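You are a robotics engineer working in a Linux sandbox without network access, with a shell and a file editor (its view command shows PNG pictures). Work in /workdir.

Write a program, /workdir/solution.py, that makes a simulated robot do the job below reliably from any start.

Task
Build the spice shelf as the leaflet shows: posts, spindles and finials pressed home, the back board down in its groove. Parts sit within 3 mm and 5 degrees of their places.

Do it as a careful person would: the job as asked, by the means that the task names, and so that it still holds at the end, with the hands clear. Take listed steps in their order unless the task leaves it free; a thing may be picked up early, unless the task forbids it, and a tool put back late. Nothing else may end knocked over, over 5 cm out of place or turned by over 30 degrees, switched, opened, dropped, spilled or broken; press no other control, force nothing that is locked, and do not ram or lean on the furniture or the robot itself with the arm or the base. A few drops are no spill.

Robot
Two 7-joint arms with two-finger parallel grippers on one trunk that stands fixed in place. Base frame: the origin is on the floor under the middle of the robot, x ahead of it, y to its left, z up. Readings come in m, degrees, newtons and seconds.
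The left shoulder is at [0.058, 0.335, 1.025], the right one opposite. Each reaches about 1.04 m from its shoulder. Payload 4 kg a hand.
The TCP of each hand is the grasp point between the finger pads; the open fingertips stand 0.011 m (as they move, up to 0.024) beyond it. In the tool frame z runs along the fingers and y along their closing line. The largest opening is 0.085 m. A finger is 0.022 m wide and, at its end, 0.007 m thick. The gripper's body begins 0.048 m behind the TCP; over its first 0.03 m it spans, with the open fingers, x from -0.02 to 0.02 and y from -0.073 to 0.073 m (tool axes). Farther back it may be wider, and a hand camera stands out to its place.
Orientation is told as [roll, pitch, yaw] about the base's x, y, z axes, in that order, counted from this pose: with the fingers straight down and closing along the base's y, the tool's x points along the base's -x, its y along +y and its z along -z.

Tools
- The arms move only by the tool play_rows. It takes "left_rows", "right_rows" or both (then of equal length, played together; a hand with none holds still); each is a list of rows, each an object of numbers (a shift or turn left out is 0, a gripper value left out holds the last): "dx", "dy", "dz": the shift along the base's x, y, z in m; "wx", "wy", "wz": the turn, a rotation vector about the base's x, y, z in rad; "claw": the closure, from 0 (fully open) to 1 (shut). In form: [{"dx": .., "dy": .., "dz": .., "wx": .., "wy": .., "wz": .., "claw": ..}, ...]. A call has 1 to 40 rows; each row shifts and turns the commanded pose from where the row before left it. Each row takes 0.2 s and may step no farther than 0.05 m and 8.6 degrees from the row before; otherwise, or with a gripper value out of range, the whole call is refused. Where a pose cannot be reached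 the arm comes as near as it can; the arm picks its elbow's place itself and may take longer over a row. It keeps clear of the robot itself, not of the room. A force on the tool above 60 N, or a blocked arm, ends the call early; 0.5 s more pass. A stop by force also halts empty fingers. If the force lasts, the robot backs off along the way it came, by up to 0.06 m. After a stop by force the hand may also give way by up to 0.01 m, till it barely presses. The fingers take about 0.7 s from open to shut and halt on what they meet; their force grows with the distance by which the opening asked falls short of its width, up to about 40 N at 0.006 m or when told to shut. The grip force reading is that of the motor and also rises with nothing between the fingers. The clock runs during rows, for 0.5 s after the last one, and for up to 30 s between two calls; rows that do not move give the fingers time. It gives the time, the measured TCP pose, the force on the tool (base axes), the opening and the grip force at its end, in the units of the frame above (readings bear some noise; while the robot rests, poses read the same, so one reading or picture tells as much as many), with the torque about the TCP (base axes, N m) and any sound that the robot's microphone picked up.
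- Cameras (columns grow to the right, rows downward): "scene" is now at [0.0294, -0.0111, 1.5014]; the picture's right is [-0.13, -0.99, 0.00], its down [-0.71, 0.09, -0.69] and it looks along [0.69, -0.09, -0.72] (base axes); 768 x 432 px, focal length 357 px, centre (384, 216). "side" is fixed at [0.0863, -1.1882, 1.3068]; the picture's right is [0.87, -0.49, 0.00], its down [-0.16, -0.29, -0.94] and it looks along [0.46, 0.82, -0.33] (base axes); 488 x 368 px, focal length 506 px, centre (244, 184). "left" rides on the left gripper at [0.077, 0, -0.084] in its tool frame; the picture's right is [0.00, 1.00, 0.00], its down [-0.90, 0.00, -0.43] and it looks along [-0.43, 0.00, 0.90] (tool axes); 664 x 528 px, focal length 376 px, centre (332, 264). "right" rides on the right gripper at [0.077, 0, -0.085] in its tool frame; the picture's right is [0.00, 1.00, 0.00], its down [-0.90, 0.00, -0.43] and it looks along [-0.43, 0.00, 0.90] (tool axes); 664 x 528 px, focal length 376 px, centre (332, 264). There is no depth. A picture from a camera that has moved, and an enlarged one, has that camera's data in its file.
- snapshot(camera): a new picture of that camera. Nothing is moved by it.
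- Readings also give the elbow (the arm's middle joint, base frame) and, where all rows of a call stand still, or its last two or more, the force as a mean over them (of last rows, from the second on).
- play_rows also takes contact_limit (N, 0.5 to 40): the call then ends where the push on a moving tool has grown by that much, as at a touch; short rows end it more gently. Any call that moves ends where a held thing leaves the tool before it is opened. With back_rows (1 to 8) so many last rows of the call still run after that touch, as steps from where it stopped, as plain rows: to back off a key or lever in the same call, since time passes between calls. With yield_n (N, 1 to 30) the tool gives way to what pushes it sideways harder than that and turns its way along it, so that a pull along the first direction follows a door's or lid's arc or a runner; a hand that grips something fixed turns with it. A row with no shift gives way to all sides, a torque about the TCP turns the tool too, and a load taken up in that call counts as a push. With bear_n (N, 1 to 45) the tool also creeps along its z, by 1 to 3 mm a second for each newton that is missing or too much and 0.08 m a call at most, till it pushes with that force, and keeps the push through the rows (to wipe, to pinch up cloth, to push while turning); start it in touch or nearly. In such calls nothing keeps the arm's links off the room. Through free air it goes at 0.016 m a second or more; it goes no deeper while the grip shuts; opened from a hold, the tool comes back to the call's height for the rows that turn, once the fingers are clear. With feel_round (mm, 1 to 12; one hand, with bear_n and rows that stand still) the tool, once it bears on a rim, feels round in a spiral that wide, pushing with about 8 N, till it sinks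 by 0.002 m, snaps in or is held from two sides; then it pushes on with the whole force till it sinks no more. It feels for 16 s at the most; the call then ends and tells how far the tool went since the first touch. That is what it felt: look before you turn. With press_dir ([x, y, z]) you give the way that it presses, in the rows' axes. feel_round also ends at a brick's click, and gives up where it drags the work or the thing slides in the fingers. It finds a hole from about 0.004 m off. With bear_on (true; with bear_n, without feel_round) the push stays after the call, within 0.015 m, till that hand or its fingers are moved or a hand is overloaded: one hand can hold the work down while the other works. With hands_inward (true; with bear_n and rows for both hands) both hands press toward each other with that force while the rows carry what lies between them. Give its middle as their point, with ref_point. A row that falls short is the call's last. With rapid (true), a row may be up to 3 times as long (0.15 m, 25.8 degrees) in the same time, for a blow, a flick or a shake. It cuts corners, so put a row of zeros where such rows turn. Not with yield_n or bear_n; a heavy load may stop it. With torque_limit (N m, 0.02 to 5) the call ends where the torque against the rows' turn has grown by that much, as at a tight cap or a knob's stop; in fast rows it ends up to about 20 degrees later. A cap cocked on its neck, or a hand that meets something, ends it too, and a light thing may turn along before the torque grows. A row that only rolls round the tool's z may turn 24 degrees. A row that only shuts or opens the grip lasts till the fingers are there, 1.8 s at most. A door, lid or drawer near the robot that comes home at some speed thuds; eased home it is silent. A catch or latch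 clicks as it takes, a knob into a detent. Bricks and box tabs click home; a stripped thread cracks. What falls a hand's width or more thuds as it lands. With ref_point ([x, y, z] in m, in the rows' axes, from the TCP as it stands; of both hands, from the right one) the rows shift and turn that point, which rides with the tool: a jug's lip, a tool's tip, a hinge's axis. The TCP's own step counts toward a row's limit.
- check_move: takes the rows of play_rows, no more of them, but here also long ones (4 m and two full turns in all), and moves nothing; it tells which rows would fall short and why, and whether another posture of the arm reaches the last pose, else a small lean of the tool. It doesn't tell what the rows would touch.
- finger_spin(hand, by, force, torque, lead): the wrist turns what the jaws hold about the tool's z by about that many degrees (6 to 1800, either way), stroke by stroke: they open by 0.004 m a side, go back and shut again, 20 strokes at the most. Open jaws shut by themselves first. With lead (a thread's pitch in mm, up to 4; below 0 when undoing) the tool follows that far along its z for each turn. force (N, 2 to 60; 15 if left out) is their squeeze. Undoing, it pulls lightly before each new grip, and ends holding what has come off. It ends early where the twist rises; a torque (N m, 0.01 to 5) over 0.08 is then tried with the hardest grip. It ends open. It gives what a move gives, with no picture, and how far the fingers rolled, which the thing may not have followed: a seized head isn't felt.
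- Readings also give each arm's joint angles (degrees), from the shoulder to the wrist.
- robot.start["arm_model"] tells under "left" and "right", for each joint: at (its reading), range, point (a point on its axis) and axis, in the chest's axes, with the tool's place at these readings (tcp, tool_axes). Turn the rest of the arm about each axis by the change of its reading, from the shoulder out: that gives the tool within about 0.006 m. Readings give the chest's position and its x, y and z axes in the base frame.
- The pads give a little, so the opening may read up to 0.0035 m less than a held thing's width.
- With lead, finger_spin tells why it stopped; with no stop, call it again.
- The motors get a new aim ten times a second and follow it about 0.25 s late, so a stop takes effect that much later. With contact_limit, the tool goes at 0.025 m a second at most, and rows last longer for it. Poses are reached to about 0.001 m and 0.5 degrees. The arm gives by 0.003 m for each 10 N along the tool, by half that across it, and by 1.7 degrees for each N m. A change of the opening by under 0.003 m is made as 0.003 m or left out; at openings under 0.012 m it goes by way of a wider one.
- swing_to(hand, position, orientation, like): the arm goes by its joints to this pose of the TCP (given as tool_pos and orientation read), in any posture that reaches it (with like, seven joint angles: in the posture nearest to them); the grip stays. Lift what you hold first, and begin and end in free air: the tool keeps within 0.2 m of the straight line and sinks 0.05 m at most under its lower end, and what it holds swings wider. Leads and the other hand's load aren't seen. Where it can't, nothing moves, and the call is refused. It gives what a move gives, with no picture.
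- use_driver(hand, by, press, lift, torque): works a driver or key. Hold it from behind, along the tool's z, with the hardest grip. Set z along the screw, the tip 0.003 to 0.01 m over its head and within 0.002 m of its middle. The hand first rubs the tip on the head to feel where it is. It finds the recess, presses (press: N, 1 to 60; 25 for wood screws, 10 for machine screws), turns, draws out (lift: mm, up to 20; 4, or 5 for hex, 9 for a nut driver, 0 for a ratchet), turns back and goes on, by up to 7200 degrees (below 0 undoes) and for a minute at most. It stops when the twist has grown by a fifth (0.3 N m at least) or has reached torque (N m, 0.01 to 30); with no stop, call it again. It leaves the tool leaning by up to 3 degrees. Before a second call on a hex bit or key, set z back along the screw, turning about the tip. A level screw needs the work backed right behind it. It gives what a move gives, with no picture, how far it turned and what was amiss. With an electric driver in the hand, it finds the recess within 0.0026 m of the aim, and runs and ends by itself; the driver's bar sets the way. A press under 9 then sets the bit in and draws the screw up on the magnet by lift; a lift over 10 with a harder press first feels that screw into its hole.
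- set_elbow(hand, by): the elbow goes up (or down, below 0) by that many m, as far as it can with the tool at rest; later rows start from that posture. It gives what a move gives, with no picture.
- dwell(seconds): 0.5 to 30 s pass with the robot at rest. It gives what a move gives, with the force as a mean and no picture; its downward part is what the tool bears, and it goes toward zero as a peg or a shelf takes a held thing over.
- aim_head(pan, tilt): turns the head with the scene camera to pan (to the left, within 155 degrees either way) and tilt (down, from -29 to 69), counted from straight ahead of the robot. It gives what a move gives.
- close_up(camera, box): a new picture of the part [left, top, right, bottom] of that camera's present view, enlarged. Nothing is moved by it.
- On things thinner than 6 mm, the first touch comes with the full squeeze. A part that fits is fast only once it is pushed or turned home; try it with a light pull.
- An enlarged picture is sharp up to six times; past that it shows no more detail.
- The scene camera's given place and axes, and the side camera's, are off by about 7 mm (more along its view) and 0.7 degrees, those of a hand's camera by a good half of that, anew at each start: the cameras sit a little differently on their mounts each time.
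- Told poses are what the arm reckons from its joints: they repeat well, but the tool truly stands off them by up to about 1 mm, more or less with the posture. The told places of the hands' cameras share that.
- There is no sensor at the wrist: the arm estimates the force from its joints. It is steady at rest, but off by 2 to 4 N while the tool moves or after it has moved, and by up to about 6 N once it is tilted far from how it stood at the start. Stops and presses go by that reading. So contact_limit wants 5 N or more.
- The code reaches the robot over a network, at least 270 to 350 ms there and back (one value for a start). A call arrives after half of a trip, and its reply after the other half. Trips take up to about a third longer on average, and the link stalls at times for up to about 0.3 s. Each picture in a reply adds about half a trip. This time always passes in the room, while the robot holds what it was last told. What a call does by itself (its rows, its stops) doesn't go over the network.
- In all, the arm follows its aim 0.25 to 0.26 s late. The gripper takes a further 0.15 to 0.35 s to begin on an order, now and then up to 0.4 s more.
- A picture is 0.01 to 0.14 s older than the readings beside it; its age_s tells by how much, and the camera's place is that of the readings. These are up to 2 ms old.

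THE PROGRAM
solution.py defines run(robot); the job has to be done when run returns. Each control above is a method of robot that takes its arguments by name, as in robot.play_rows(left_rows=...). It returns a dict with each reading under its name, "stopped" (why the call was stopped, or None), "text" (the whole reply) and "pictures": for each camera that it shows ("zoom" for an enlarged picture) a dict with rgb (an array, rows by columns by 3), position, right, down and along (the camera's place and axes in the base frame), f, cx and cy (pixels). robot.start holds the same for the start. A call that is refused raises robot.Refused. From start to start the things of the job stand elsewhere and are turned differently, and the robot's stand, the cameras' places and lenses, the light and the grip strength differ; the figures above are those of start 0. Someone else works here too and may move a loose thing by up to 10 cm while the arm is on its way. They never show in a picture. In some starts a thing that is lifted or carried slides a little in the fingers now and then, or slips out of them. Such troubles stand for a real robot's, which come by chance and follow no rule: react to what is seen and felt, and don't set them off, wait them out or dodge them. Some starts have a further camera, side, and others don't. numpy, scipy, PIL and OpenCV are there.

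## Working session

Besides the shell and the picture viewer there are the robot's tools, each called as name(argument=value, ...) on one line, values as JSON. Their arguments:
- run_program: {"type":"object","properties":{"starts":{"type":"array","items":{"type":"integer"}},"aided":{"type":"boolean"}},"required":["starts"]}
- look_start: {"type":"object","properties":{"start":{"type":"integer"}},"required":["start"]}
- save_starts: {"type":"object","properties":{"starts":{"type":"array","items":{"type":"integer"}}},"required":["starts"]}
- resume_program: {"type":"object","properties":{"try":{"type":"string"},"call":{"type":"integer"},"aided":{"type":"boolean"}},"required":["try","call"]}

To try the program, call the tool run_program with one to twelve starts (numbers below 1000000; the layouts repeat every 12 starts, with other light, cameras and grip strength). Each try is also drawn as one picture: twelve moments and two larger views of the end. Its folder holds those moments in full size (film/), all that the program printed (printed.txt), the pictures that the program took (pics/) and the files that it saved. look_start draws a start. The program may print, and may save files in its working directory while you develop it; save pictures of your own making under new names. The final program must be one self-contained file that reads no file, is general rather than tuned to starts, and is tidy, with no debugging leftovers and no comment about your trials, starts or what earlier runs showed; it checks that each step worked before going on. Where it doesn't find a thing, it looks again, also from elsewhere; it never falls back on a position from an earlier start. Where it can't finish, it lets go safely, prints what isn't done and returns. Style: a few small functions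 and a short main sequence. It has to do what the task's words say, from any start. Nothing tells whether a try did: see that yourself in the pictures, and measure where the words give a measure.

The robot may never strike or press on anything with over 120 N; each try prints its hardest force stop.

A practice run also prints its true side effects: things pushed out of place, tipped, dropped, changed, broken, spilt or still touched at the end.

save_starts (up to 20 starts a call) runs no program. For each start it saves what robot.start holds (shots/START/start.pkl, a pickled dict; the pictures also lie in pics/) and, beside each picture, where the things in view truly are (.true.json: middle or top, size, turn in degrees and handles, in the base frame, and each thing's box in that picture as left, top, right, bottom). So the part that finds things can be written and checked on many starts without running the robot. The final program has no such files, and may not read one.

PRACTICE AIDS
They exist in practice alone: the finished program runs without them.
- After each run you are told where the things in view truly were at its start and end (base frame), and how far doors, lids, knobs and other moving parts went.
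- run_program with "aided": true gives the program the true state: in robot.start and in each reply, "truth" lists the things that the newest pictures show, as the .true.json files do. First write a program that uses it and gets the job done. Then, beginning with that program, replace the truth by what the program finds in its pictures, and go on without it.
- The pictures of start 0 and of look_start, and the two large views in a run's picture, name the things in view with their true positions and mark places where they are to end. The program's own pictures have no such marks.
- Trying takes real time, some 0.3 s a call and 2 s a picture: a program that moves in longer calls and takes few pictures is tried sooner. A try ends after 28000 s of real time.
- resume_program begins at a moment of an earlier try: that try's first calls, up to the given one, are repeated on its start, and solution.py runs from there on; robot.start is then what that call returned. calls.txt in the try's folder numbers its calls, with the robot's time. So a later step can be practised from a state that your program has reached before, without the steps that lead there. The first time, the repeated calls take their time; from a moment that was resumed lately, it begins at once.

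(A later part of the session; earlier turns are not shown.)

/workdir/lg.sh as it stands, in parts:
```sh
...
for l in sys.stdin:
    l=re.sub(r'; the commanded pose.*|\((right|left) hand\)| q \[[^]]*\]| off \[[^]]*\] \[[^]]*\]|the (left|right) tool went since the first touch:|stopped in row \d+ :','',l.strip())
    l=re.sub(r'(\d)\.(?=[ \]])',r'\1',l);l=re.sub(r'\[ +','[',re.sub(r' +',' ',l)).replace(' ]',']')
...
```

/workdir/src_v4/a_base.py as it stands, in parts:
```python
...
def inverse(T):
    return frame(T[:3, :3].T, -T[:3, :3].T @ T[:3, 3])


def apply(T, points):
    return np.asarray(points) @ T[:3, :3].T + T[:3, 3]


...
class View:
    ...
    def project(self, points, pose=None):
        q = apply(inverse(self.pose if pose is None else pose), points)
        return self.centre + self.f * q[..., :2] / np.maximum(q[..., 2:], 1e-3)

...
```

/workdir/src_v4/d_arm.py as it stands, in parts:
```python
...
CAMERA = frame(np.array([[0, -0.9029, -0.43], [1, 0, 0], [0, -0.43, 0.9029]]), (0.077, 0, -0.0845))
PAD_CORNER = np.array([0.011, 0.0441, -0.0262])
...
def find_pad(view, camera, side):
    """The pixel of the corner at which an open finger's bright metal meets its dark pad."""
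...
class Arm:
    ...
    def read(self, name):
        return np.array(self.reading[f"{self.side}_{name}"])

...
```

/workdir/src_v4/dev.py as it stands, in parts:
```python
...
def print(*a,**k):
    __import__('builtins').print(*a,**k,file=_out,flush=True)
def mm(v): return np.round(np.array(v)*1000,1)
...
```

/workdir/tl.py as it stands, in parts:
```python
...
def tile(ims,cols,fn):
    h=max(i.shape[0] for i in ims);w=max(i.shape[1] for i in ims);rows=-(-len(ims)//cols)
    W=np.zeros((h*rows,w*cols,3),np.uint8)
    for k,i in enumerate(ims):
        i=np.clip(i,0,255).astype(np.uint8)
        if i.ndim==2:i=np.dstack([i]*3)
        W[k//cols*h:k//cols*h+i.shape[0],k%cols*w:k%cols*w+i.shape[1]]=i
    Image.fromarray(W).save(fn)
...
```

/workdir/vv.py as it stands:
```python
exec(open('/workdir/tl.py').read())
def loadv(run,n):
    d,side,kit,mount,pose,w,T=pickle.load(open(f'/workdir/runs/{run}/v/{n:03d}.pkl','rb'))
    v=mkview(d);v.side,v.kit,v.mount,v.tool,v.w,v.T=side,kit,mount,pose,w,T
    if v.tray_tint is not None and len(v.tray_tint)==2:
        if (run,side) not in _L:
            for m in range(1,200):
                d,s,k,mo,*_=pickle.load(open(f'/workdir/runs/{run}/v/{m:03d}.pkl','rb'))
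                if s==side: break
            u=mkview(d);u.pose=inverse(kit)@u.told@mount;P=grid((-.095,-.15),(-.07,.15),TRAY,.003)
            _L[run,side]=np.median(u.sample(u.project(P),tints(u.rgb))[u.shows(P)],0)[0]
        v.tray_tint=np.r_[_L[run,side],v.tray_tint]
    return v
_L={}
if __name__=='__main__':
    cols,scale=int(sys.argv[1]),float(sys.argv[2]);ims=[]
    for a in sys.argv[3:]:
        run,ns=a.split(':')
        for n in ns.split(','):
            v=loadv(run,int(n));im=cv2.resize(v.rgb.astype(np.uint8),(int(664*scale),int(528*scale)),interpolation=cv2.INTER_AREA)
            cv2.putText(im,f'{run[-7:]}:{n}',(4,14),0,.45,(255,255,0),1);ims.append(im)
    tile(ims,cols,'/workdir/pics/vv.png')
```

```bash
cd /workdir && python3 vv.py 3 0.8 017_start207:31,32,33,34,35,37
```

```text
(no output)
```

View /workdir/pics/vv.png

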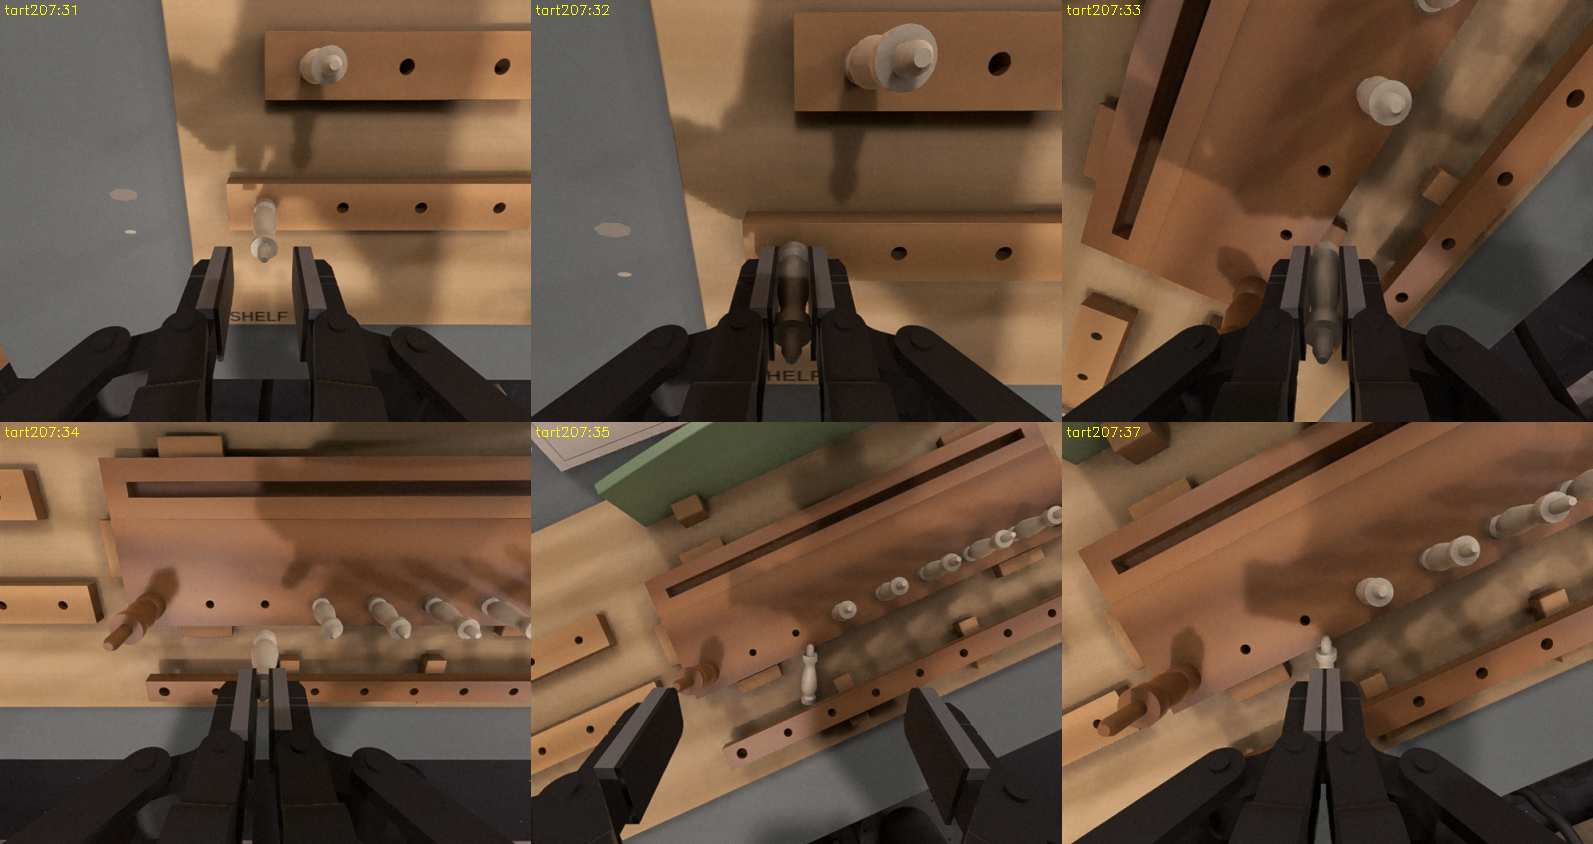

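```bash
cd /workdir && grep -A1 "^PLAN" runs/017_start206/log.txt | head -9 | cut -c1-200; grep -m3 "other arm" runs/017_start206/log.txt | cut -c1-420; grep -A1 "^PLAN" runs/017_start208/log.txt | head -3 | cut -c1-200; grep -m2 "other arm" runs/017_start208/log.txt | cut -c1-420; grep -h swing runs/017_start208/log.txt | cut -c1-200; grep -l "out of reach" runs/01[3-7]*/log.txt
```

```text
PLAN post right relay w76 cost 8.9 part [  17. -219.   -8.] [0.99 0.1  0.  ] 
   pick p[  22 -224    0] tilt 0 az 0 cam az 96 z 0.0 | place p[-107 -200    0] tilt 0 az 0 cam az -49 z 0.0 | hold [  5.  -38.    8.1]
--
PLAN post right direct w20 cost 4.3 part [-100. -200.   -8.] [-0.76 -0.65  0.  ] 
   pick p[-111 -210    9] tilt 40 az 41 cam az 41 z 0.6 | place p[-54 168  39] tilt 50 az -20 cam az 160 z -0.8 | hold [25.6  0.  43.7]
--
PLAN post right direct w20 cost 4.1 part [ -93. -208.   -8.] [-0.76 -0.65  0.  ] 
   pick p[-105 -217    9] tilt 40 az 41 cam az 41 z 0.6 | place p[-54 168  39] tilt 50 az -20 cam az 160 z -0.8 | hold [25.6  0.  43.7]
--
    play r t 111.7 p [-45.6 165.2  65.5] off [ 8.5 -2.7 10.1] [-0.   0.3 -0. ] F [-0.9 -2.5 -2.8] w 19.6 q [62 69 22 50 35 55 85] right hand out of reach, approached as far as the arm can: row 2 (row 2: the arm would meet the other arm; short by 0.008 m and 0.0 degrees)
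    play r t 131.7 p [-54.8 168.5  44. ] off [ -0.3  -0.1 -37. ] [-0.  0.  0.] F [-0.5 -0.7 -2.7] w 31.6 q [64 71 22 50 37 54 80] right hand out of reach, approached as far as the arm can: row 1 (row 1: the arm would meet the other arm; short by 0.006 m and 0.0 degrees)
    play r t 133.8 p [-54.6 168.6  44. ] off [-97.5 569.8 -11.3] [-139.3   38.9   98. ] F [-0.4 -0.7 -2.5] w 31.6 q [64 71 23 50 37 54 80] right hand out of reach, approached as far as the arm can: row 1 (row 1: the arm would meet the other arm; short by 0.02 m and 0.0 degrees)
PLAN post right direct w20 cost 4.1 part [ 130. -206.   -8.] [-0.68 -0.74  0.  ] 
   pick p[ 120 -217    9] tilt 40 az 48 cam az 48 z 0.6 | place p[-54 168  39] tilt 50 az -20 cam az 160 z -0.8 | hold [25.6  0.  43.7]
--
    play r t 95.4 p [-34.6 151.1 118.4] off [  5.4 -11.6  54.8] [ 3.9 -0.1 -2. ] F [-1.3  0.2  0.1] w 19.6 q [ 47  63 -15  52  68  67  74] right hand out of reach, approached as far as the arm can: row 27 (row 27: the arm would meet the other arm; short by 0.014 m and 4.0 degrees)
    play r t 97.0 p [-37.2 152.9 115.6] off [ 16.9 -15.   60. ] [ 4.  -0.1 -2. ] F [-0.5  0.4 -0.1] w 19.6 q [ 47  64 -15  52  68  66  74] right hand out of reach, approached as far as the arm can: row 2 (row 2: the arm would meet the other arm; short by 0.025 m and 2.0 degrees)
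    swing l t 9.2 p [-267.8  347.   280.5] off [0. 0. 0.] [0. 0. 0.] F [-1.3  0.1  0.3] w 85.1 q [ -4  11 -11  94   2  76  -1]
    swing r t 17.2 p [-265.6 -293.7  279.8] off [0. 0. 0.] [0. 0. 0.] F [ 0.1 -0.9 -1.8] w 85.1 q [-7 11 -6 94  1 76  0]
runs/014_start16/log.txt
runs/014_start22/log.txt
runs/017_start206/log.txt
runs/017_start208/log.txt
```

View /workdir/runs/017_start208/film.png

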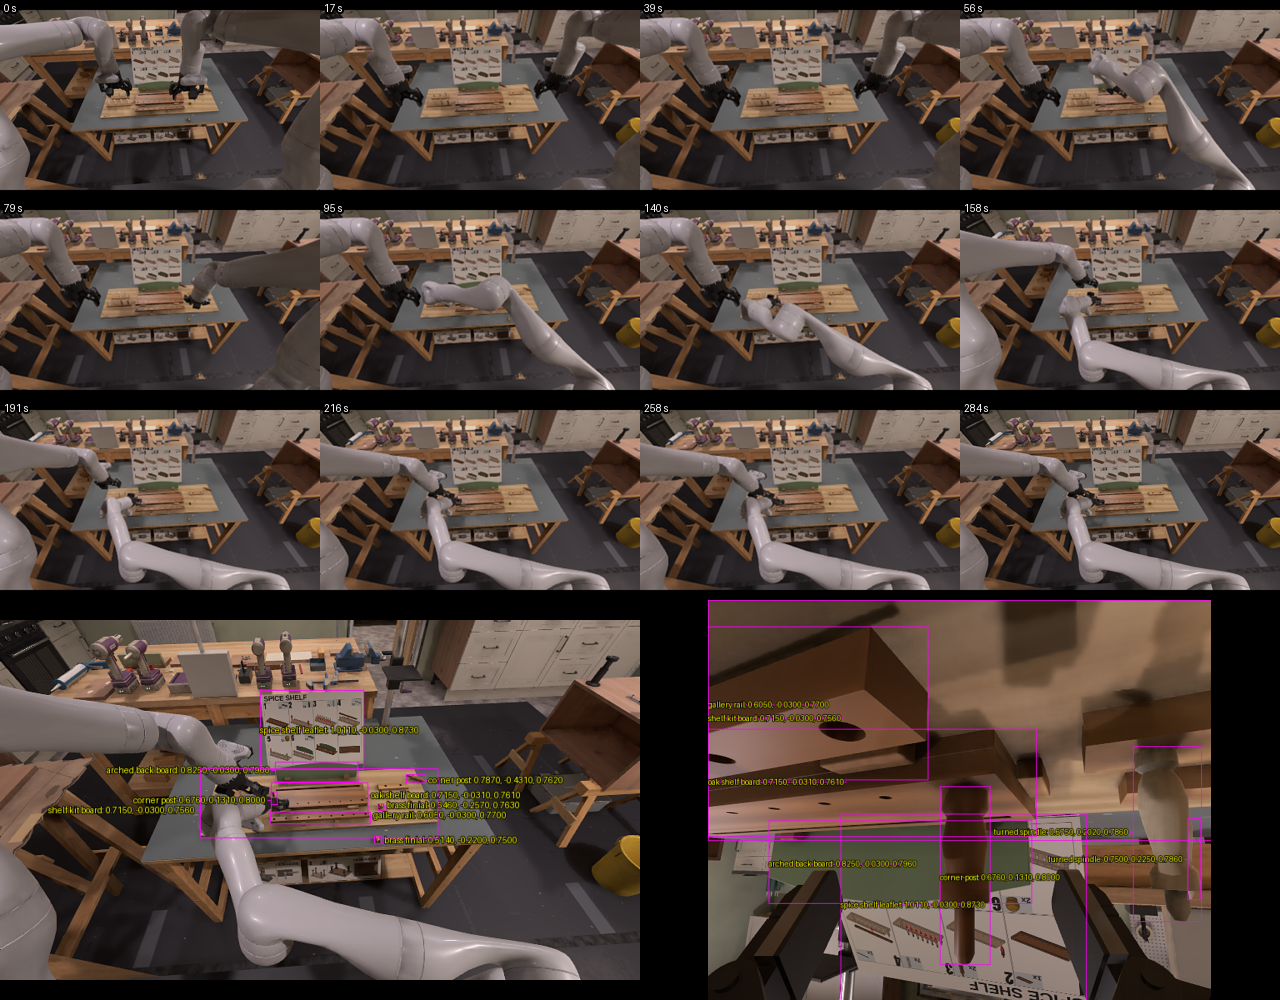

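```bash
cd /workdir && grep -h "out of reach" runs/014_start16/log.txt runs/014_start22/log.txt | cut -c1-330; python3 - <<'E'
import pickle,glob,json,numpy as np
L=[];R=[]
for f in sorted(glob.glob('shots/*/start.pkl')):
    s=pickle.load(open(f,'rb'));L.append(s['left_tool_pos']);R.append(s['right_tool_pos'])
print(np.round(L,2).tolist());print(np.round(R,2).tolist())
seen={}
for f in glob.glob('shots/*/pics/*.true.json'):
    d=json.load(open(f))
    for t in (d if isinstance(d,list) else d.get('things',d.get('truth',[]))):
        c=t.get('centre') or t.get('top')
        if c and np.hypot(c[0],c[1])<1.25 and c[2]>.85 : seen[(t['name'],tuple(np.round(c,1)))]=t.get('size')
for k,v in seen.items():
    if 'leaflet' not in k[0]: print(k,v)
E
```

```text
    play r t 98.5 p [-52.6 167.8  71.7] off [  0.2  -0.1 -13.6] [ 0. -0. -0.] F [ 0.4 -0.9 -1.1] w 31.2 q [ 48  67 -13  46  58  66  82] right hand out of reach, approached as far as the arm can: row 3 (row 3: the arm would meet the other arm; short by 0.013 m and 0.0 degrees)
    play r t 103.3 p [-52.6 167.9  71.8] off [-122.9  566.9   11.2] [-66.1 -22.6  91.4] F [ 0.4 -0.9 -1.2] w 31.2 q [ 48  67 -13  46  58  66  82] right hand out of reach, approached as far as the arm can: row 1 (row 1: the arm would meet the other arm; short by 0.02 m and 0.0 degrees)
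    play r t 105.5 p [-52.6 167.9  71.8] off [ -88.5  567.4 -119.1] [-90.7  21.6 141.1] F [ 0.5 -0.9 -1.2] w 31.2 q [ 48  67 -13  46  58  66  82] right hand out of reach, approached as far as the arm can: row 1 (row 1: the arm would meet the other arm; short by 0.015 m and 0.0 degrees)
    play r t 109.6 p [-52.6 167.9  71.8] off [ -11.   468.2 -101.1] [-89.   14.6 134.9] F [ 0.4 -0.9 -1.1] w 84.8 q [ 48  67 -13  46  58  66  82] right hand out of reach, approached as far as the arm can: row 1 (row 1: the arm would meet the other arm; short by 0.01 m and 0.0 degrees)
    play r t 112.1 p [-52.6 167.9  71.8] off [  97.4  638.1 -101.1] [-92.5  31.1 148.5] F [ 0.4 -0.8 -1.2] w 84.8 q [ 48  67 -13  46  58  66  82] right hand out of reach, approached as far as the arm can: row 1 (row 1: the arm would meet the other arm; short by 0.02 m and 0.0 degrees)
    play r t 100.4 p [-53.6 168.4  70.9] off [ -0.3   0.  -14.3] [ 0.1 -0.  -0. ] F [-0.3 -3.4 -1.7] w 31.9 q [ 42  70 -33  46  76  73  80] right hand out of reach, approached as far as the arm can: row 3 (row 3: the arm would meet the other arm; short by 0.014 m and 0.0 degrees)
    play r t 105.1 p [-53.6 168.3  70.7] off [-57.9 397.5  10.7] [-56.6  10.7 152.4] F [-0.4 -3.4 -1.8] w 31.9 q [ 42  70 -33  46  76  73  80] right hand out of reach, approached as far as the arm can: row 1 (row 1: the arm would meet the other arm; short by 0.019 m and 0.0 degrees)
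    play r t 106.9 p [-53.6 168.3  70.7] off [ -40.2  401.5 -120.2] [-86.7  10.2 131. ] F [-0.2 -3.4 -1.8] w 31.9 q [ 42  70 -33  46  76  73  80] right hand out of reach, approached as far as the arm can: row 1 (row 1: the arm would meet the other arm; short by 0.015 m and 0.0 degrees)
    play r t 110.6 p [-53.9 168.3  70.6] off [ -12.3  468.5 -102.3] [-88.3  14.6 135.9] F [ 1.2 -3.8 -0.5] w 85.2 q [ 42  70 -33  46  76  73  80] right hand out of reach, approached as far as the arm can: row 1 (row 1: the arm would meet the other arm; short by 0.01 m and 0.0 degrees)
[[0.44, 0.62, 1.05], [0.31, 0.57, 1.1], [0.4, 0.66, 0.99], [0.5, 0.21, 1.06], [0.5, 0.22, 1.0], [0.45, 0.52, 1.04], [0.48, 0.58, 1.03], [0.4, 0.22, 1.1], [0.44, 0.62, 1.05], [0.49, 0.24, 1.03], [0.39, 0.54, 1.1], [0.41, 0.58, 1.03], [0.4, 0.66, 1.05], [0.44, 0.62, 0.99], [0.21, 0.78, 1.01], [0.49, 0.23, 1.06], [0.47, 0.26, 1.05], [0.39, 0.56, 1.09], [0.32, 0.57, 1.09], [0.49, 0.3, 1.06], [0.48, 0.59, 1.03], [0.52, 0.14, 1.03], [0.41, 0.65, 1.0], [0.48, 0.25, 1.04]]
[[0.46, -0.29, 1.02], [0.43, -0.16, 1.09], [0.42, -0.18, 1.1], [0.42, -0.2, 1.09], [0.41, -0.21, 1.08], [0.37, 0.04, 1.02], [0.38, 0.01, 1.06], [0.44, -0.14, 1.08], [0.45, -0.31, 1.06], [0.52, -0.16, 1.03], [0.37, 0.04, 1.0], [0.38, 0.03, 1.02], [0.4, -0.22, 1.09], [0.48, -0.26, 1.05], [0.38, 0.01, 0.99], [0.52, -0.17, 1.0], [0.41, -0.2, 1.09], [0.38, 0.01, 1.1], [0.42, -0.19, 1.07], [0.43, -0.15, 1.1], [0.38, 0.03, 0.99], [0.41, -0.2, 1.07], [0.5, -0.2, 1.0], [0.43, -0.18, 1.09]]
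('lettered mug', (np.float64(0.4), np.float64(1.0), np.float64(1.0))) [0.115, 0.08, 0.097]
('lettered mug', (np.float64(0.4), np.float64(0.9), np.float64(1.0))) [0.115, 0.08, 0.097]
('water bottle', (np.float64(0.6), np.float64(0.9), np.float64(1.0))) [0.073, 0.073, 0.233]
('water bottle cap', (np.float64(0.6), np.float64(0.9), np.float64(1.2))) [0.038, 0.038, 0.044]
('water bottle', (np.float64(0.6), np.float64(1.0), np.float64(1.0))) [0.073, 0.073, 0.233]
```

```bash
cd /workdir && awk '/PLAN post right direct.*-55. -371/,/pressed/' runs/017_start203/log.txt | sed -E 's/ q \[[^]]*\]//; s/; the commanded.*//' | cut -c1-330 | head -60
```

```text
PLAN post right direct w20 cost 3.2 part [ -55. -371.   -8.] [0.1  0.99 0.  ] 
   pick p[ -54 -359   10] tilt 30 az -96 cam az 84 z -0.5 | place p[-52 150  36] tilt 60 az 40 cam az 40 z 0.9 | hold [-29.6  -0.   38. ]
    grip r t 97.3 p [ -68.6 -359.3   60.5] off [0.  0.  0.1] [ 0.1 -0.  -0. ] F [ 1.7  0.  -0.6] w 30.7
    play r t 99.2 p [ -54.6 -358.7   59.6] off [-0.9  0.4 -0.5] [-0.1  0.2 -0.3] F [-0.2 -1.7  0. ] w 30.7
    view 10 | post [ -55 -366   -8] tilt 90
      q post [ -54.8 -370.3   -8. ] [0.1 1.  0. ] 0.62 0.49
  shift [0.  0.6 0. ] [0.  0.  0.2]
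    play r t 101.4 p [ -52.9 -358.2   40. ] off [ 0.8  0.3 -0.1] [ 0.3 -0.1  0. ] F [ 2.8 -2.2  0.5] w 30.7
    play r t 103.9 p [ -54.2 -358.8   10.6] off [-0.5 -0.3  0.5] [-0.2 -0.1  0. ] F [2.1 0.1 0.1] w 30.7
    grip r t 105.5 p [ -54.2 -358.8   10.6] off [0. 0. 0.] [0. 0. 0.] F [2.2 0.  0.2] w 18.7
  took 18.7 [-29.   -0.   38.2]
    view 11 | post [ -55 -366   -8] tilt 90
    play r t 111.6 p [-115.9   94.6   64.7] off [ 1.5 -0.8 -0.5] [-0.2 -0.1  0.2] F [ 3.  -1.7  2.6] w 18.7
    view 12 | post [-101  107   58] tilt 0
  holes 5
  follow [-1.3  0.1] -0.04
  inhand 12 [-1  0  1] tilt 0
    play r t 114.5 p [-52.3 150.2  52.6] off [-0.1  0.1  0.4] [-0.1 -0.2 -0.2] F [ 0.7 -1.7  2. ] w 18.7
    play r t 116.3 p [-52.  150.9  43.7] off [ 0.2  0.8 16.5] [ 0.2 -0.5 -0.3] F [ 0.1 -2.7  2.2] w 18.7 stopped in row 1 (right hand): the force on the tool changed by as much as was asked
  touch [0.2 0.8 8.5]
    feel r t 134.1 p [-55.1 148.   34. ] off [0. 0. 0.] [0. 0. 0.] F [ 6.3 -3.3  9.5] w 19.2 the right tool went since the first touch: [-0.0031, -0.0026, -0.0027]
    view 13 | post [-40 161  30] tilt 3
    play r t 137.2 p [-126.1   98.6   55.5] off [-8.7  3.2 -9.7] [-0.6  1.2  0.7] F [1.7 0.2 1.6] w 19.2
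    view 14 | post [-112  111   50] tilt 10
  holes 5
  follow [-0.1 -0.4] 0.14
  inhand 14 [0 0 0] tilt 10
    play r t 140.0 p [-53.2 149.6  52.5] off [-0.9 -0.4  0.3] [-0.1  0.1  0.1] F [ 0.1 -2.5  1.5] w 19.2
    play r t 141.8 p [-51.6 149.6  42.6] off [ 0.7 -0.4 15.4] [ 0.1 -0.2  0.1] F [-1.4 -1.   3.2] w 18.7 stopped in row 1 (right hand): the force on the tool changed by as much as was asked
  touch [ 0.7 -0.4  7.4]
    feel r t 159.2 p [-58.8 147.1  32.8] off [0. 0. 0.] [0. 0. 0.] F [2.3 0.6 4.3] w 18.7 the right tool went since the first touch: [-0.0068, -0.0024, -0.0095]
      push [0. 0. 0.] [-58.8 147.1   0.1] [0. 0. 0.]
    play r t 160.7 p [-58.3 147.3  32.6] off [0.5 0.2 2.8] [ 0.5 -0.3 -0.2] F [2.  1.  6.8] w 18.7
      push [-0.3  0.4  2.5] [-58.3 147.3  -0.1] [-0.5 -0.2 -2.8]
    play r t 162.2 p [-58.5 147.3  32.4] off [-0.2 -0.  -0.2] [ 0.  -0.2 -0.1] F [1.6 0.2 4.7] w 18.7
  pressed [-6.2 -2.7 -2.8] False
```

```bash
cd /workdir && for s in 201 202 204 205 210 211; do echo == $s; grep -E -B8 -A1 "touch \[.* [5-9]\.[0-9 ]*\]" runs/017_start$s/log.txt | grep -E "holes|follow|inhand|touch|feel|stopped in row" | sed -E 's/ q \[[^]]*\]//; s/; the commanded.*//; s/stopped in row.*asked//;s/the (left|right) tool went since the first touch//' | cut -c1-200 | tr '\n' ';' | tr -s ' ' | sed 's/; holes/\nholes/g'; echo; done
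```

```text
== 201
 holes 4; follow [ 0.4 -0.2] -0.01; inhand 26 [ 1 -1 0] tilt 0; play r t 259.4 p [-43.1 -77.8 38.6] off [ 0.3 0.2 15.4] [ 0.1 -0.4 -0.1] F [-2.1 3.8 -0.9] w 12.4 ; touch [0.3 0.2 7.4]; feel r t 277.2 p [-44.5 -78.9 32.3] off [0. 0. 0.] [0. 0. 0.] F [1.9 5.8 5.6] w 12.4 : [-0.0011, -0.0014, -0.0001]
holes 4; follow [0.5 0.1] 0.03; inhand 34 [1 0 0] tilt 0; play l t 356.0 p [-40. 0.9 39.9] off [-0.3 -0.6 15.5] [ 0.1 -0.2 -0. ] F [ 1.5 -1.3 -0.6] w 12.7 ; touch [-0.3 -0.6 7.5]; feel l t 359.0 p [-40.5 1.8 33.7] off [0. 0. 0.] [0. 0. 0.] F [-0.2 -0.9 1.7] w 12.7 : [-0.0008, 0.0007, -0.0061] stopped in row 10 (left hand): it sank and bears again, or is held from two si;
== 202
 holes 5; follow [0.9 0.3] 0.01; inhand 13 [1 1 0] tilt 0; play r t 120.0 p [-51.6 150.8 42.9] off [ 0.2 0.4 15.4] [-0. -0.1 -0.1] F [ 1.9 -0.4 2.6] w 19.2 ; touch [0.2 0.4 7.4]; feel r t 123.2 p [-53.2 149.9 36.6] off [0. 0. 0.] [0. 0. 0.] F [ 2.2 -0.2 1.7] w 19.2 : [-0.0016, -0.0006, -0.0061] stopped in row 10 (right hand): it sank and bears again, or is held from two 
holes 5; follow [0.4 0.6] 0.02; inhand 26 [0 0 0] tilt 1; play l t 266.2 p [-39.6 -38.7 39.4] off [ 0. -0. 14.7] [-0. 0.1 -0.3] F [-0.1 0.9 0.2] w 12.7 ; touch [ 0. -0. 6.7]; feel l t 270.2 p [-40.7 -39.6 33.7] off [0. 0. 0.] [0. 0. 0.] F [-0.2 0.9 0.7] w 12.7 : [-0.0016, -0.0006, -0.0063] stopped in row 10 (left hand): it sank and bears again, or is held from two s
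holes 1; follow [0.1 0. ] 0.0; inhand 41 [0 0 0] tilt 0; play l t 426.8 p [-39.1 121.6 36.8] off [-0.5 -0.1 13.4] [-0. 0.1 -0.4] F [ 0.8 -0. 0.3] w 12.7 ; touch [-0.5 -0.1 5.4]; feel l t 435.0 p [-39.6 124.6 32.1] off [0. 0. 0.] [0. 0. 0.] F [ 1.6 -0. 1.6] w 12.7 : [-0.0011, 0.0029, 0.0001] stopped in row 10 (left hand): it sank and bears again, or is held from two sid;
== 204
 holes 5; follow [0.1 0.5] 0.03; inhand 19 [0 1 1] tilt 1; play r t 167.5 p [ -52.5 -153.4 43.2] off [ 1.1 -0.4 15.3] [-0.4 -0. -0.1] F [ 0.6 -0.6 -1.8] w 19.3 ; touch [ 1.1 -0.4 7.3]; feel r t 185.4 p [ -53.9 -155.4 36.2] off [0. 0. 0.] [0. 0. 0.] F [ 3.7 -0.8 7. ] w 18.7 : [-0.0008, -0.0021, -0.0006]
holes 1; follow [ 0.7 -1.2] 0.0; inhand 42 [-1 0 6] tilt 0; play l t 436.6 p [-38.5 122.4 39.9] off [ 0. 0.9 14.9] [ 0. -0.1 0.1] F [ 0.9 -1.4 0.6] w 12.4 ; touch [0. 0.9 6.9]; feel l t 441.3 p [-40.1 121.5 34.5] off [0. 0. 0.] [0. 0. 0.] F [ 0.9 -1.7 -0.4] w 12.4 : [-0.0016, -0.0004, -0.0059] stopped in row 10 (left hand): it sank and bears again, or is held from two s;
== 205
 holes 4; follow [ 0.5 -0.2] 0.05; inhand 28 [ 1 0 -1] tilt 1; play l t 293.0 p [-40.3 1.7 39.1] off [-0.4 0.1 14.6] [ 0.2 -0.1 -0.1] F [-0.9 1.2 0.6] w 12.8 ; touch [-0.4 0.1 6.6]; feel l t 296.2 p [-40.5 1.8 33.7] off [0. 0. 0.] [0. 0. 0.] F [0.7 2.4 0.9] w 12.8 : [-0.0001, 0.0001, -0.0059] stopped in row 10 (left hand): it sank and bears again, or is held from two sides
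holes 1; follow [ 0.2 -0.7] 0.0; inhand 37 [ 0 0 -1] tilt 0; play l t 395.6 p [-38.4 122. 39.4] off [ 0.2 0.4 14.6] [ 0. -0.1 -0.1] F [-0.9 1.6 -0.1] w 12.8 ; touch [0.2 0.4 6.6]; feel l t 400.1 p [-40.2 121.3 33.6] off [0. 0. 0.] [0. 0. 0.] F [-0.4 2.6 -0.2] w 12.8 : [-0.0018, -0.0004, -0.006] stopped in row 10 (left hand): it sank and bears again, or is held from two si;
== 210
 holes 5; follow [-2.1 0.6] 0.03; inhand 11 [0 0 1] tilt 0; play r t 110.3 p [-51.3 150.3 45.7] off [ 0.7 0.1 17.3] [-0. -0.1 0. ] F [ 0.7 -0.3 0.1] w 18.9 ; touch [0.7 0.1 9.3]; feel r t 116.3 p [-54. 146.7 37.3] off [0. 0. 0.] [0. 0. 0.] F [0.4 1.3 1.6] w 18.9 : [-0.0026, -0.0034, -0.008] stopped in row 10 (right hand): it sank and bears again, or is held from two side
holes 6; follow [ 0.2 -0.1] 0.04; inhand 23 [ 1 0 -1] tilt 0; play l t 264.9 p [-39. -79. 39.5] off [ 0.5 -0.3 15.1] [ 0.1 0. -0. ] F [-1. -0.5 0.4] w 12.8 ; touch [ 0.5 -0.3 7.1]; feel l t 274.5 p [-39.2 -76.9 32.9] off [0. 0. 0.] [0. 0. 0.] F [-0. -0.6 1.4] w 12.8 : [0.0, 0.0019, -0.0002] stopped in row 10 (left hand): it sank and bears again, or is held from two sides;
== 211
 holes 3; follow [-0.1 -0.2] 0.0; inhand 27 [ 1 0 -1] tilt 0; play l t 283.6 p [-38.5 40.7 39.5] off [-0.4 0.5 14.8] [ 0. -0.1 -0. ] F [ 0.8 1.5 -0.1] w 12.5 ; touch [-0.4 0.5 6.8]; feel l t 291.4 p [-40.7 43.2 33.6] off [0. 0. 0.] [0. 0. 0.] F [-0.2 -0.2 0.4] w 12.5 : [-0.0036, 0.0002, 0.0001] stopped in row 10 (left hand): it sank and bears again, or is held from two sid
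holes 2; follow [-1.6 1.4] 0.01; inhand 30 [ 2 0 -1] tilt 1; play l t 321.9 p [-37.3 79.8 39.6] off [ 0.5 0.1 14.6] [0. 0.1 0.1] F [ 0.3 1. -0.8] w 12.5 ; touch [0.5 0.1 6.6]; feel l t 339.7 p [-36.5 79.5 33.5] off [0. 0. 0.] [0. 0. 0.] F [0.6 0.2 5.6] w 12.5 : [0.0004, 0.0003, -0.0001];
```

```bash
cd /workdir && cat > /tmp/q.py <<'E'
exec(open('/workdir/vv.py').read().split("if __name__")[0])
import glob
for run in sorted(glob.glob('runs/017_*')):
    run=run[5:];last=None
    for n in range(1,80):
        try: v=loadv(run,n)
        except: break
        s=[tuple(mm(apply(inverse(v.kit),t['centre'])).round().astype(int).tolist())+(t['tilt'],) for t in v.T if 'spindle' in t['name']]
        s=[x for x in s if x[1]>210 and (abs(x[2]-16)>2 or x[3]>3) and x[2]<30]
        if s and s!=last: print(run,n,s);last=s
E
python3 /tmp/q.py | head -30; grep -A1 "^PLAN" runs/017_start204/log.txt | grep -v '^--' | cut -c1-150 | head -24
```

```text
017_start200 2 [(-42, 370, 20, 0), (-42, 324, 20, 0), (-42, 278, 20, 0), (-42, 232, 20, 0), (33, 347, 20, 0), (33, 301, 20, 0), (33, 255, 20, 0)]
017_start200 3 [(-40, 370, 21, 0), (-40, 324, 21, 0), (-40, 278, 21, 0), (-40, 232, 21, 0), (35, 347, 21, 0), (35, 301, 21, 0), (35, 255, 21, 0)]
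017_start201 2 [(-45, 369, 22, 0), (-44, 323, 22, 0), (-44, 277, 22, 0), (-44, 231, 22, 0), (30, 346, 22, 0), (31, 300, 22, 0), (31, 254, 22, 0)]
017_start201 3 [(-42, 370, 23, 0), (-41, 324, 23, 0), (-41, 278, 23, 0), (-41, 232, 23, 0), (34, 347, 23, 0), (34, 301, 23, 0), (34, 255, 23, 0)]
017_start202 2 [(-40, 370, 10, 0), (-40, 324, 10, 0), (-40, 278, 10, 0), (-40, 232, 10, 0), (35, 347, 10, 0), (35, 301, 10, 0), (35, 255, 10, 0)]
017_start202 3 [(-39, 370, 10, 0), (-39, 324, 10, 0), (-39, 278, 10, 0), (-40, 232, 10, 0), (36, 347, 10, 0), (36, 301, 10, 0), (36, 255, 10, 0)]
017_start203 2 [(-39, 367, 11, 0), (-39, 321, 11, 0), (-39, 275, 11, 0), (-39, 229, 11, 0), (36, 344, 11, 0), (36, 298, 11, 0), (36, 252, 11, 0)]
017_start203 3 [(-40, 370, 11, 0), (-40, 324, 11, 0), (-40, 278, 11, 0), (-40, 232, 11, 0), (35, 348, 11, 0), (35, 302, 11, 0), (35, 256, 11, 0)]
017_start203 5 [(-43, 370, 23, 0), (-43, 324, 23, 0), (-42, 278, 23, 0), (-42, 232, 23, 0), (32, 347, 23, 0), (32, 301, 23, 0), (33, 255, 23, 0)]
017_start203 6 [(-42, 369, 24, 0), (-42, 323, 24, 0), (-41, 277, 24, 0), (-41, 231, 24, 0), (33, 347, 24, 0), (34, 301, 24, 0), (34, 255, 24, 0)]
017_start204 2 [(-46, 370, 13, 0), (-46, 324, 13, 0), (-46, 278, 13, 0), (-46, 232, 13, 0), (29, 348, 13, 0), (29, 302, 13, 0), (29, 256, 13, 0)]
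017_start204 3 [(-39, 369, 13, 0), (-39, 323, 13, 0), (-39, 277, 13, 0), (-39, 231, 13, 0), (36, 346, 13, 0), (36, 300, 13, 0), (36, 254, 13, 0)]
017_start204 4 [(-38, 370, 9, 0), (-38, 324, 9, 0), (-38, 278, 9, 0), (-39, 232, 9, 0), (37, 346, 9, 0), (37, 300, 9, 0), (36, 254, 9, 0)]
017_start204 37 [(-37, 370, 9, 0), (38, 347, 9, 0)]
017_start204 38 [(-37, 370, 10, 0), (38, 347, 9, 0)]
017_start204 39 [(38, 347, 9, 0)]
017_start204 40 [(37, 347, 9, 0)]
017_start204 41 [(37, 348, 10, 1)]
017_start205 6 [(-41, 368, 13, 0), (-41, 322, 13, 0), (-41, 276, 13, 0), (-41, 230, 13, 0), (34, 346, 13, 0), (34, 300, 13, 0), (34, 254, 13, 0)]
017_start206 2 [(-42, 373, 12, 0), (-42, 327, 12, 0), (-42, 281, 12, 0), (-41, 235, 12, 0), (33, 351, 12, 0), (33, 305, 12, 0), (34, 259, 12, 0)]
017_start206 3 [(-40, 371, 12, 0), (-40, 325, 12, 0), (-40, 279, 12, 0), (-40, 233, 12, 0), (35, 348, 12, 0), (35, 302, 12, 0), (35, 256, 12, 0)]
017_start206 5 [(-38, 368, 10, 0), (-39, 322, 10, 0), (-39, 276, 10, 0), (-39, 230, 10, 0), (36, 344, 10, 0), (36, 298, 10, 0), (36, 252, 10, 0)]
017_start206 6 [(-37, 370, 10, 0), (-37, 324, 10, 0), (-38, 278, 10, 0), (-38, 232, 10, 0), (38, 346, 10, 0), (38, 300, 10, 0), (37, 254, 10, 0)]
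017_start207 2 [(-40, 370, 10, 0), (-40, 324, 10, 0), (-40, 278, 10, 0), (-40, 232, 10, 0), (35, 347, 10, 0), (35, 301, 10, 0), (35, 255, 10, 0)]
017_start207 3 [(-40, 370, 10, 0), (-40, 324, 10, 0), (-40, 278, 10, 0), (-40, 232, 10, 0), (35, 348, 10, 0), (35, 302, 10, 0), (35, 256, 10, 0)]
017_start208 5 [(-31, 369, 9, 0), (-31, 323, 9, 0), (-31, 277, 9, 0), (-31, 231, 9, 0), (44, 345, 9, 0), (44, 299, 9, 0), (44, 253, 9, 0)]
017_start208 6 [(-39, 370, 9, 0), (-39, 324, 9, 0), (-39, 278, 9, 0), (-39, 232, 9, 0), (36, 347, 9, 0), (36, 301, 9, 0), (36, 255, 9, 0)]
017_start210 2 [(-40, 369, 25, 0), (-40, 323, 25, 0), (-40, 277, 25, 0), (-40, 231, 25, 0), (35, 346, 25, 0), (35, 300, 25, 0), (36, 254, 25, 0)]
017_start210 3 [(-40, 370, 25, 0), (-40, 324, 25, 0), (-40, 278, 25, 0), (-40, 232, 25, 0), (35, 347, 25, 0), (35, 301, 25, 0), (35, 255, 25, 0)]
017_start210 5 [(-42, 364, 19, 0), (-41, 318, 19, 0), (-41, 272, 19, 0), (-41, 226, 19, 0), (34, 342, 19, 0), (34, 296, 19, 0), (34, 250, 19, 0)]
PLAN post right direct w20 cost 5.0 part [  58. -231.   -8.] [-0.74  0.67  0.  ] 
   pick p[  36 -211    7] tilt 50 az -42 cam az -42 z 0.8 | place p[-35 147  54] tilt 40 az 100 cam az -80 z -0.6 | hold [28.4  0.  57.8]
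PLAN post right relay w20 cost 7.3 part [ 107. -348.   -8.] [ 0.51 -0.86  0.  ] 
   pick p[ 109 -350   10] tilt 30 az -59 cam az -59 z 0.5 | place p[ -90 -318   10] tilt 30 az 79 cam az 79 z 0.5 | hold [-39.6   0.   -2. ]
PLAN post right relay w20 cost 7.4 part [  99. -353.   -8.] [ 0.51 -0.86  0.  ] 
   pick p[ 100 -355   10] tilt 30 az -60 cam az -60 z 0.5 | place p[ -91 -342   10] tilt 30 az -103 cam az -103 z 0.5 | hold [-39.6   0.   -2. ]
PLAN post right direct w20 cost 3.2 part [ -90. -340.   -8.] [-0.23 -0.97  0.  ] 
   pick p[ -93 -352   10] tilt 30 az 77 cam az -103 z -0.5 | place p[ -54 -153   36] tilt 60 az -30 cam az -30 z 0.9 | hold [-29.6   0.   38. ]
PLAN spindle right direct w14 cost 0.9 part [-40. 232.  16.] [0. 0. 1.] 
   pick p[-42 228  26] tilt 20 az 60 cam az 60 z 0.3 | place p[ -42 -118   32] tilt 20 az -30 cam az -30 z 0.3 | hold [-10.3   0.   39.9]
PLAN spindle right direct w14 cost 0.9 part [-40. 278.  16.] [0. 0. 1.] 
   pick p[-43 275  26] tilt 20 az 40 cam az 40 z 0.3 | place p[-42 -79  32] tilt 20 az -20 cam az -20 z 0.3 | hold [-10.3  -0.   39.9]
PLAN spindle right direct w14 cost 1.2 part [ 35. 255.  16.] [0. 0. 1.] 
   pick p[ 30 252  25] tilt 30 az 30 cam az 30 z 0.5 | place p[-44 -38  31] tilt 30 az -20 cam az -20 z 0.5 | hold [-15.    0.   37.6]
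PLAN spindle right direct w14 cost 1.2 part [-40. 324.  16.] [0. 0. 1.] 
   pick p[-44 320  25] tilt 30 az 40 cam az 40 z 0.5 | place p[-44   2  31] tilt 30 az -20 cam az -20 z 0.5 | hold [-15.    0.   37.6]
PLAN spindle right direct w14 cost 1.4 part [ 35. 301.  16.] [0. 0. 1.] 
   pick p[ 30 297  25] tilt 30 az 40 cam az 40 z 0.5 | place p[-44  42  31] tilt 30 az -20 cam az -20 z 0.5 | hold [-15.    0.   37.6]
PLAN spindle left direct w14 cost 1.2 part [-40. 370.  16.] [0. 0. 1.] 
   pick p[-42 370  26] tilt 10 az -10 cam az -10 z 0.2 | place p[-40  81  32] tilt 10 az -40 cam az -40 z 0.2 | hold [-5.2 -0.  41.2]
PLAN spindle left direct w14 cost 0.7 part [ 35. 347.  16.] [0. 0. 1.] 
   pick p[ 33 347  26] tilt 10 az -10 cam az -10 z 0.2 | place p[-39 122  32] tilt 10 az -70 cam az -70 z 0.2 | hold [-5.2 -0.  41.2]
PLAN rail right direct w20 cost 1.3 part [-110.    0.    0.] [0. 0. 1.] 
   pick p[-110    0   14] tilt 0 az 0 cam az 90 z 0.0 | place p[-38   0  66] tilt 0 az 0 cam az 90 z 0.0 | hold [ 0.   0.  20.5]Traceback (most recent call last):
  File "/tmp/q.py", line 10, in <module>
    if s and s!=last: print(run,n,s);last=s
                      ~~~~~^^^^^^^^^
  File "<string>", line 1433, in print
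BrokenPipeError: [Errno 32] Broken pipe
Exception ignored on flushing sys.stdout:
BrokenPipeError: [Errno 32] Broken pipe
```

```bash
cd /workdir && grep -H "CAL" runs/01[467]_*/log.txt | sed 's/runs.//;s/.log.txt: *adjust//' | cut -c1-130
```

```text
014_start15 [8, 6, 6] [ 0.7146 -0.0299  0.7695] -0.05 [ 4.1  5.4 -4.5] 0.52 CAL
014_start15 [8, 6, 7] [ 0.7149 -0.0302  0.7698] -0.23 [ 0.5  3.2 -5.3] 0.23 CAL
014_start16 [8, 6, 6] [ 0.7148 -0.0304  0.7699] 0.01 [ 0.2  1.2 -9.3] 0.6 CAL
014_start16 [8, 7, 7] [ 0.715  -0.03    0.7702] -0.05 [1.4 1.7 5.4] 0.39 CAL
014_start22 [9, 6, 7] [ 0.7142 -0.0303  0.7693] -0.12 [ 1.9  0.7 -6.2] 0.46 CAL
014_start22 [9, 7, 7] [ 0.7152 -0.0299  0.7701] 0.12 [-0.1 -2.3  2.5] 0.63 CAL
014_start23 [9, 6, 7] [ 0.715  -0.0299  0.7703] -0.15 [4.3 0.7 3.8] 0.44 CAL
014_start23 [9, 7, 7] [ 0.7148 -0.0313  0.7692] -0.06 [ 0.6 -0.1 -3.8] 0.5 CAL
014_start25 [8, 6, 7] [ 0.7151 -0.0308  0.7695] -0.13 [1.2 5.  0.3] 0.46 CAL
014_start25 [9, 7, 6] [ 0.7147 -0.03    0.77  ] -0.03 [-1.6 -1.1 -8. ] 0.31 CAL
014_start32 [8, 6, 7] [ 0.7153 -0.0801  0.7701] -0.0 [-1.4  2.9  0.7] 0.63 CAL
014_start32 [9, 7, 7] [ 0.7139 -0.0808  0.7683] 0.06 [-2.6 -3.4  2.3] 0.85 CAL
014_start41 [9, 6, 8] [0.5979 0.485  0.7695] 45.09 [-0.9 -3.7 -0.5] 0.28 CAL
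014_start9 [8, 7, 6] [ 0.7152 -0.0301  0.7707] 0.36 [ 2.   5.4 -4.1] 1.24 CAL
014_start9 [8, 7, 8] [ 0.7145 -0.0295  0.7699] 0.22 [1.9 1.2 8.3] 0.53 CAL
016_start123 [8, 6, 7] [ 0.7143 -0.0298  0.7683] -0.19 [-3.1  4.6 -4.2] 0.73 CAL
016_start123 [8, 7, 7] [ 0.7155 -0.0301  0.7693] -0.21 [ 1.6  4.  -1.5] 0.53 CAL
016_start126 [9, 7, 7] [0.7154 0.0201 0.7697] 0.05 [ 0.9  2.5 -0.9] 0.63 CAL
016_start126 [8, 7, 6] [0.7142 0.0193 0.7687] 0.24 [-0.3  0.   3.2] 0.93 CAL
016_start127 [8, 6, 7] [0.5978 0.4839 0.7701] 45.0 [0.8 3.3 1.2] 0.47 CAL
016_start131 [8, 6, 7] [ 0.7152 -0.0306  0.7699] -0.09 [-1.1  2.5  4.6] 0.64 CAL
016_start131 [9, 7, 6] [ 0.715  -0.0306  0.7697] -0.2 [-0.7 -1.4  0.7] 0.35 CAL
017_start200 [8, 6, 7] [ 0.715  -0.0794  0.7699] 0.13 [ 1.2  0.7 -4.6] 0.38 CAL
017_start200 [9, 7, 7] [ 0.715  -0.0798  0.77  ] 0.1 [-1.1 -2.4 -0.5] 0.6 CAL
017_start201 [8, 6, 7] [ 0.7151 -0.0302  0.77  ] 0.03 [ 2.2  3.  -6. ] 0.62 CAL
017_start201 [9, 7, 7] [ 0.7146 -0.0305  0.77  ] -0.14 [ 1.  -3.9 -0.5] 0.44 CAL
017_start202 [8, 6, 7] [ 0.7149 -0.0295  0.7704] -0.01 [1.3 1.  6.1] 0.57 CAL
017_start202 [8, 7, 6] [ 0.7147 -0.0297  0.7699] 0.1 [-2.2  0.  -1.7] 0.27 CAL
017_start203 [9, 6, 7] [ 0.7147 -0.0302  0.7699] 0.0 [ 2.2 -2.8  5.1] 0.35 CAL
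017_start203 [9, 7, 7] [ 0.7152 -0.0297  0.7705] -0.14 [-0.2  0.8 -8.3] 0.42 CAL
017_start204 [8, 6, 7] [ 0.7147 -0.1295  0.7768] 0.26 [ 1.8  7.9 -2.3] 2.2 CAL
017_start204 [9, 7, 8] [ 0.7153 -0.1294  0.77  ] -0.05 [ 1.1 -1.1 -2. ] 0.44 CAL
017_start205 [9, 6, 7] [ 0.7153 -0.0299  0.7696] 0.02 [ 4.4  0.2 -0.9] 0.55 CAL
017_start205 [8, 7, 6] [ 0.7147 -0.0287  0.7706] -0.1 [-2.8  1.   1.9] 0.55 CAL
017_start206 [9, 6, 7] [ 0.7145 -0.0308  0.7699] -0.08 [-1.3  2.2  4.5] 0.33 CAL
017_start206 [9, 7, 7] [ 0.7145 -0.03    0.7703] -0.06 [1.5 2.  5.6] 0.53 CAL
017_start207 [8, 6, 7] [ 0.7146 -0.0305  0.77  ] -0.02 [1.5 1.7 6.5] 0.4 CAL
017_start207 [8, 7, 6] [ 0.7146 -0.03    0.77  ] -0.05 [-1.1 -0.2 -1. ] 0.22 CAL
017_start208 [8, 6, 7] [ 0.7152 -0.0302  0.7705] -0.07 [-1.2  2.4  0.5] 0.45 CAL
017_start208 [9, 7, 7] [ 0.7147 -0.0299  0.77  ] 0.25 [ 3.7 -6.1  6.4] 0.73 CAL
017_start209 [9, 6, 7] [0.5978 0.4845 0.7696] 44.92 [-1.9 -3.9 -2.2] 0.54 CAL
017_start210 [9, 6, 7] [0.7144 0.0195 0.7696] -0.07 [ 0.7 -0.2 -8.6] 0.39 CAL
017_start210 [8, 7, 6] [0.7153 0.02   0.7704] -0.19 [ 3.8  2.8 -3.2] 0.37 CAL
017_start211 [9, 6, 7] [0.5968 0.4847 0.7695] 44.75 [ 0.4 -0.7 -2.2] 0.89 CAL
```

```bash
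cd /workdir && grep -m4 adjust runs/017_start204/log.txt; cat > /tmp/q.py <<'E'
exec(open('/workdir/vv.py').read().split("if __name__")[0])
ims=[]
m=loadv('017_start204',3).mount
for n in (1,2,3):
    v=loadv('017_start204',n);im=v.rgb.copy()
    for side in (1,-1):
        p=find_pad(v,CAMERA@m,side);e=v.project(PAD_CORNER*(1,side,1),CAMERA@m);print(n,side,p,p-e)
        cv2.circle(im,tuple(int(x) for x in p),2,(255,0,0),-1);cv2.circle(im,tuple(int(x) for x in e),2,(0,255,0),-1)
    ims.append(cv2.resize(im[300:],None,fx=1.5,fy=1.5))
tile(ims,2,'pics/vv.png')
E
python3 /tmp/q.py
```

```text
  adjust [8] [ 0.7205 -0.1305  0.7733] -0.04 [0. 0. 0.] 0.26 
  adjust [8, 6] [ 0.7139 -0.129   0.7733] 0.0 [2.  5.3 0.2] 0.37 
  adjust [8, 6, 7] [ 0.7143 -0.1297  0.7812] -0.31 [ 3.9  5.4 -7.2] 1.23 
  adjust [8, 6, 7] [ 0.7147 -0.1295  0.7768] 0.26 [ 1.8  7.9 -2.3] 2.2 CAL
1 1 [532.2317 408.817 ] [8.4 9.6]
1 -1 [102.8735 410.9778] [-11.1  10.5]
2 1 [532.2317 408.817 ] [8.4 9.6]
2 -1 [102.8735 411.2778] [-11.1  10.8]
3 1 [532.5317 409.117 ] [8.7 9.9]
3 -1 [102.8735 411.2778] [-11.1  10.8]
```

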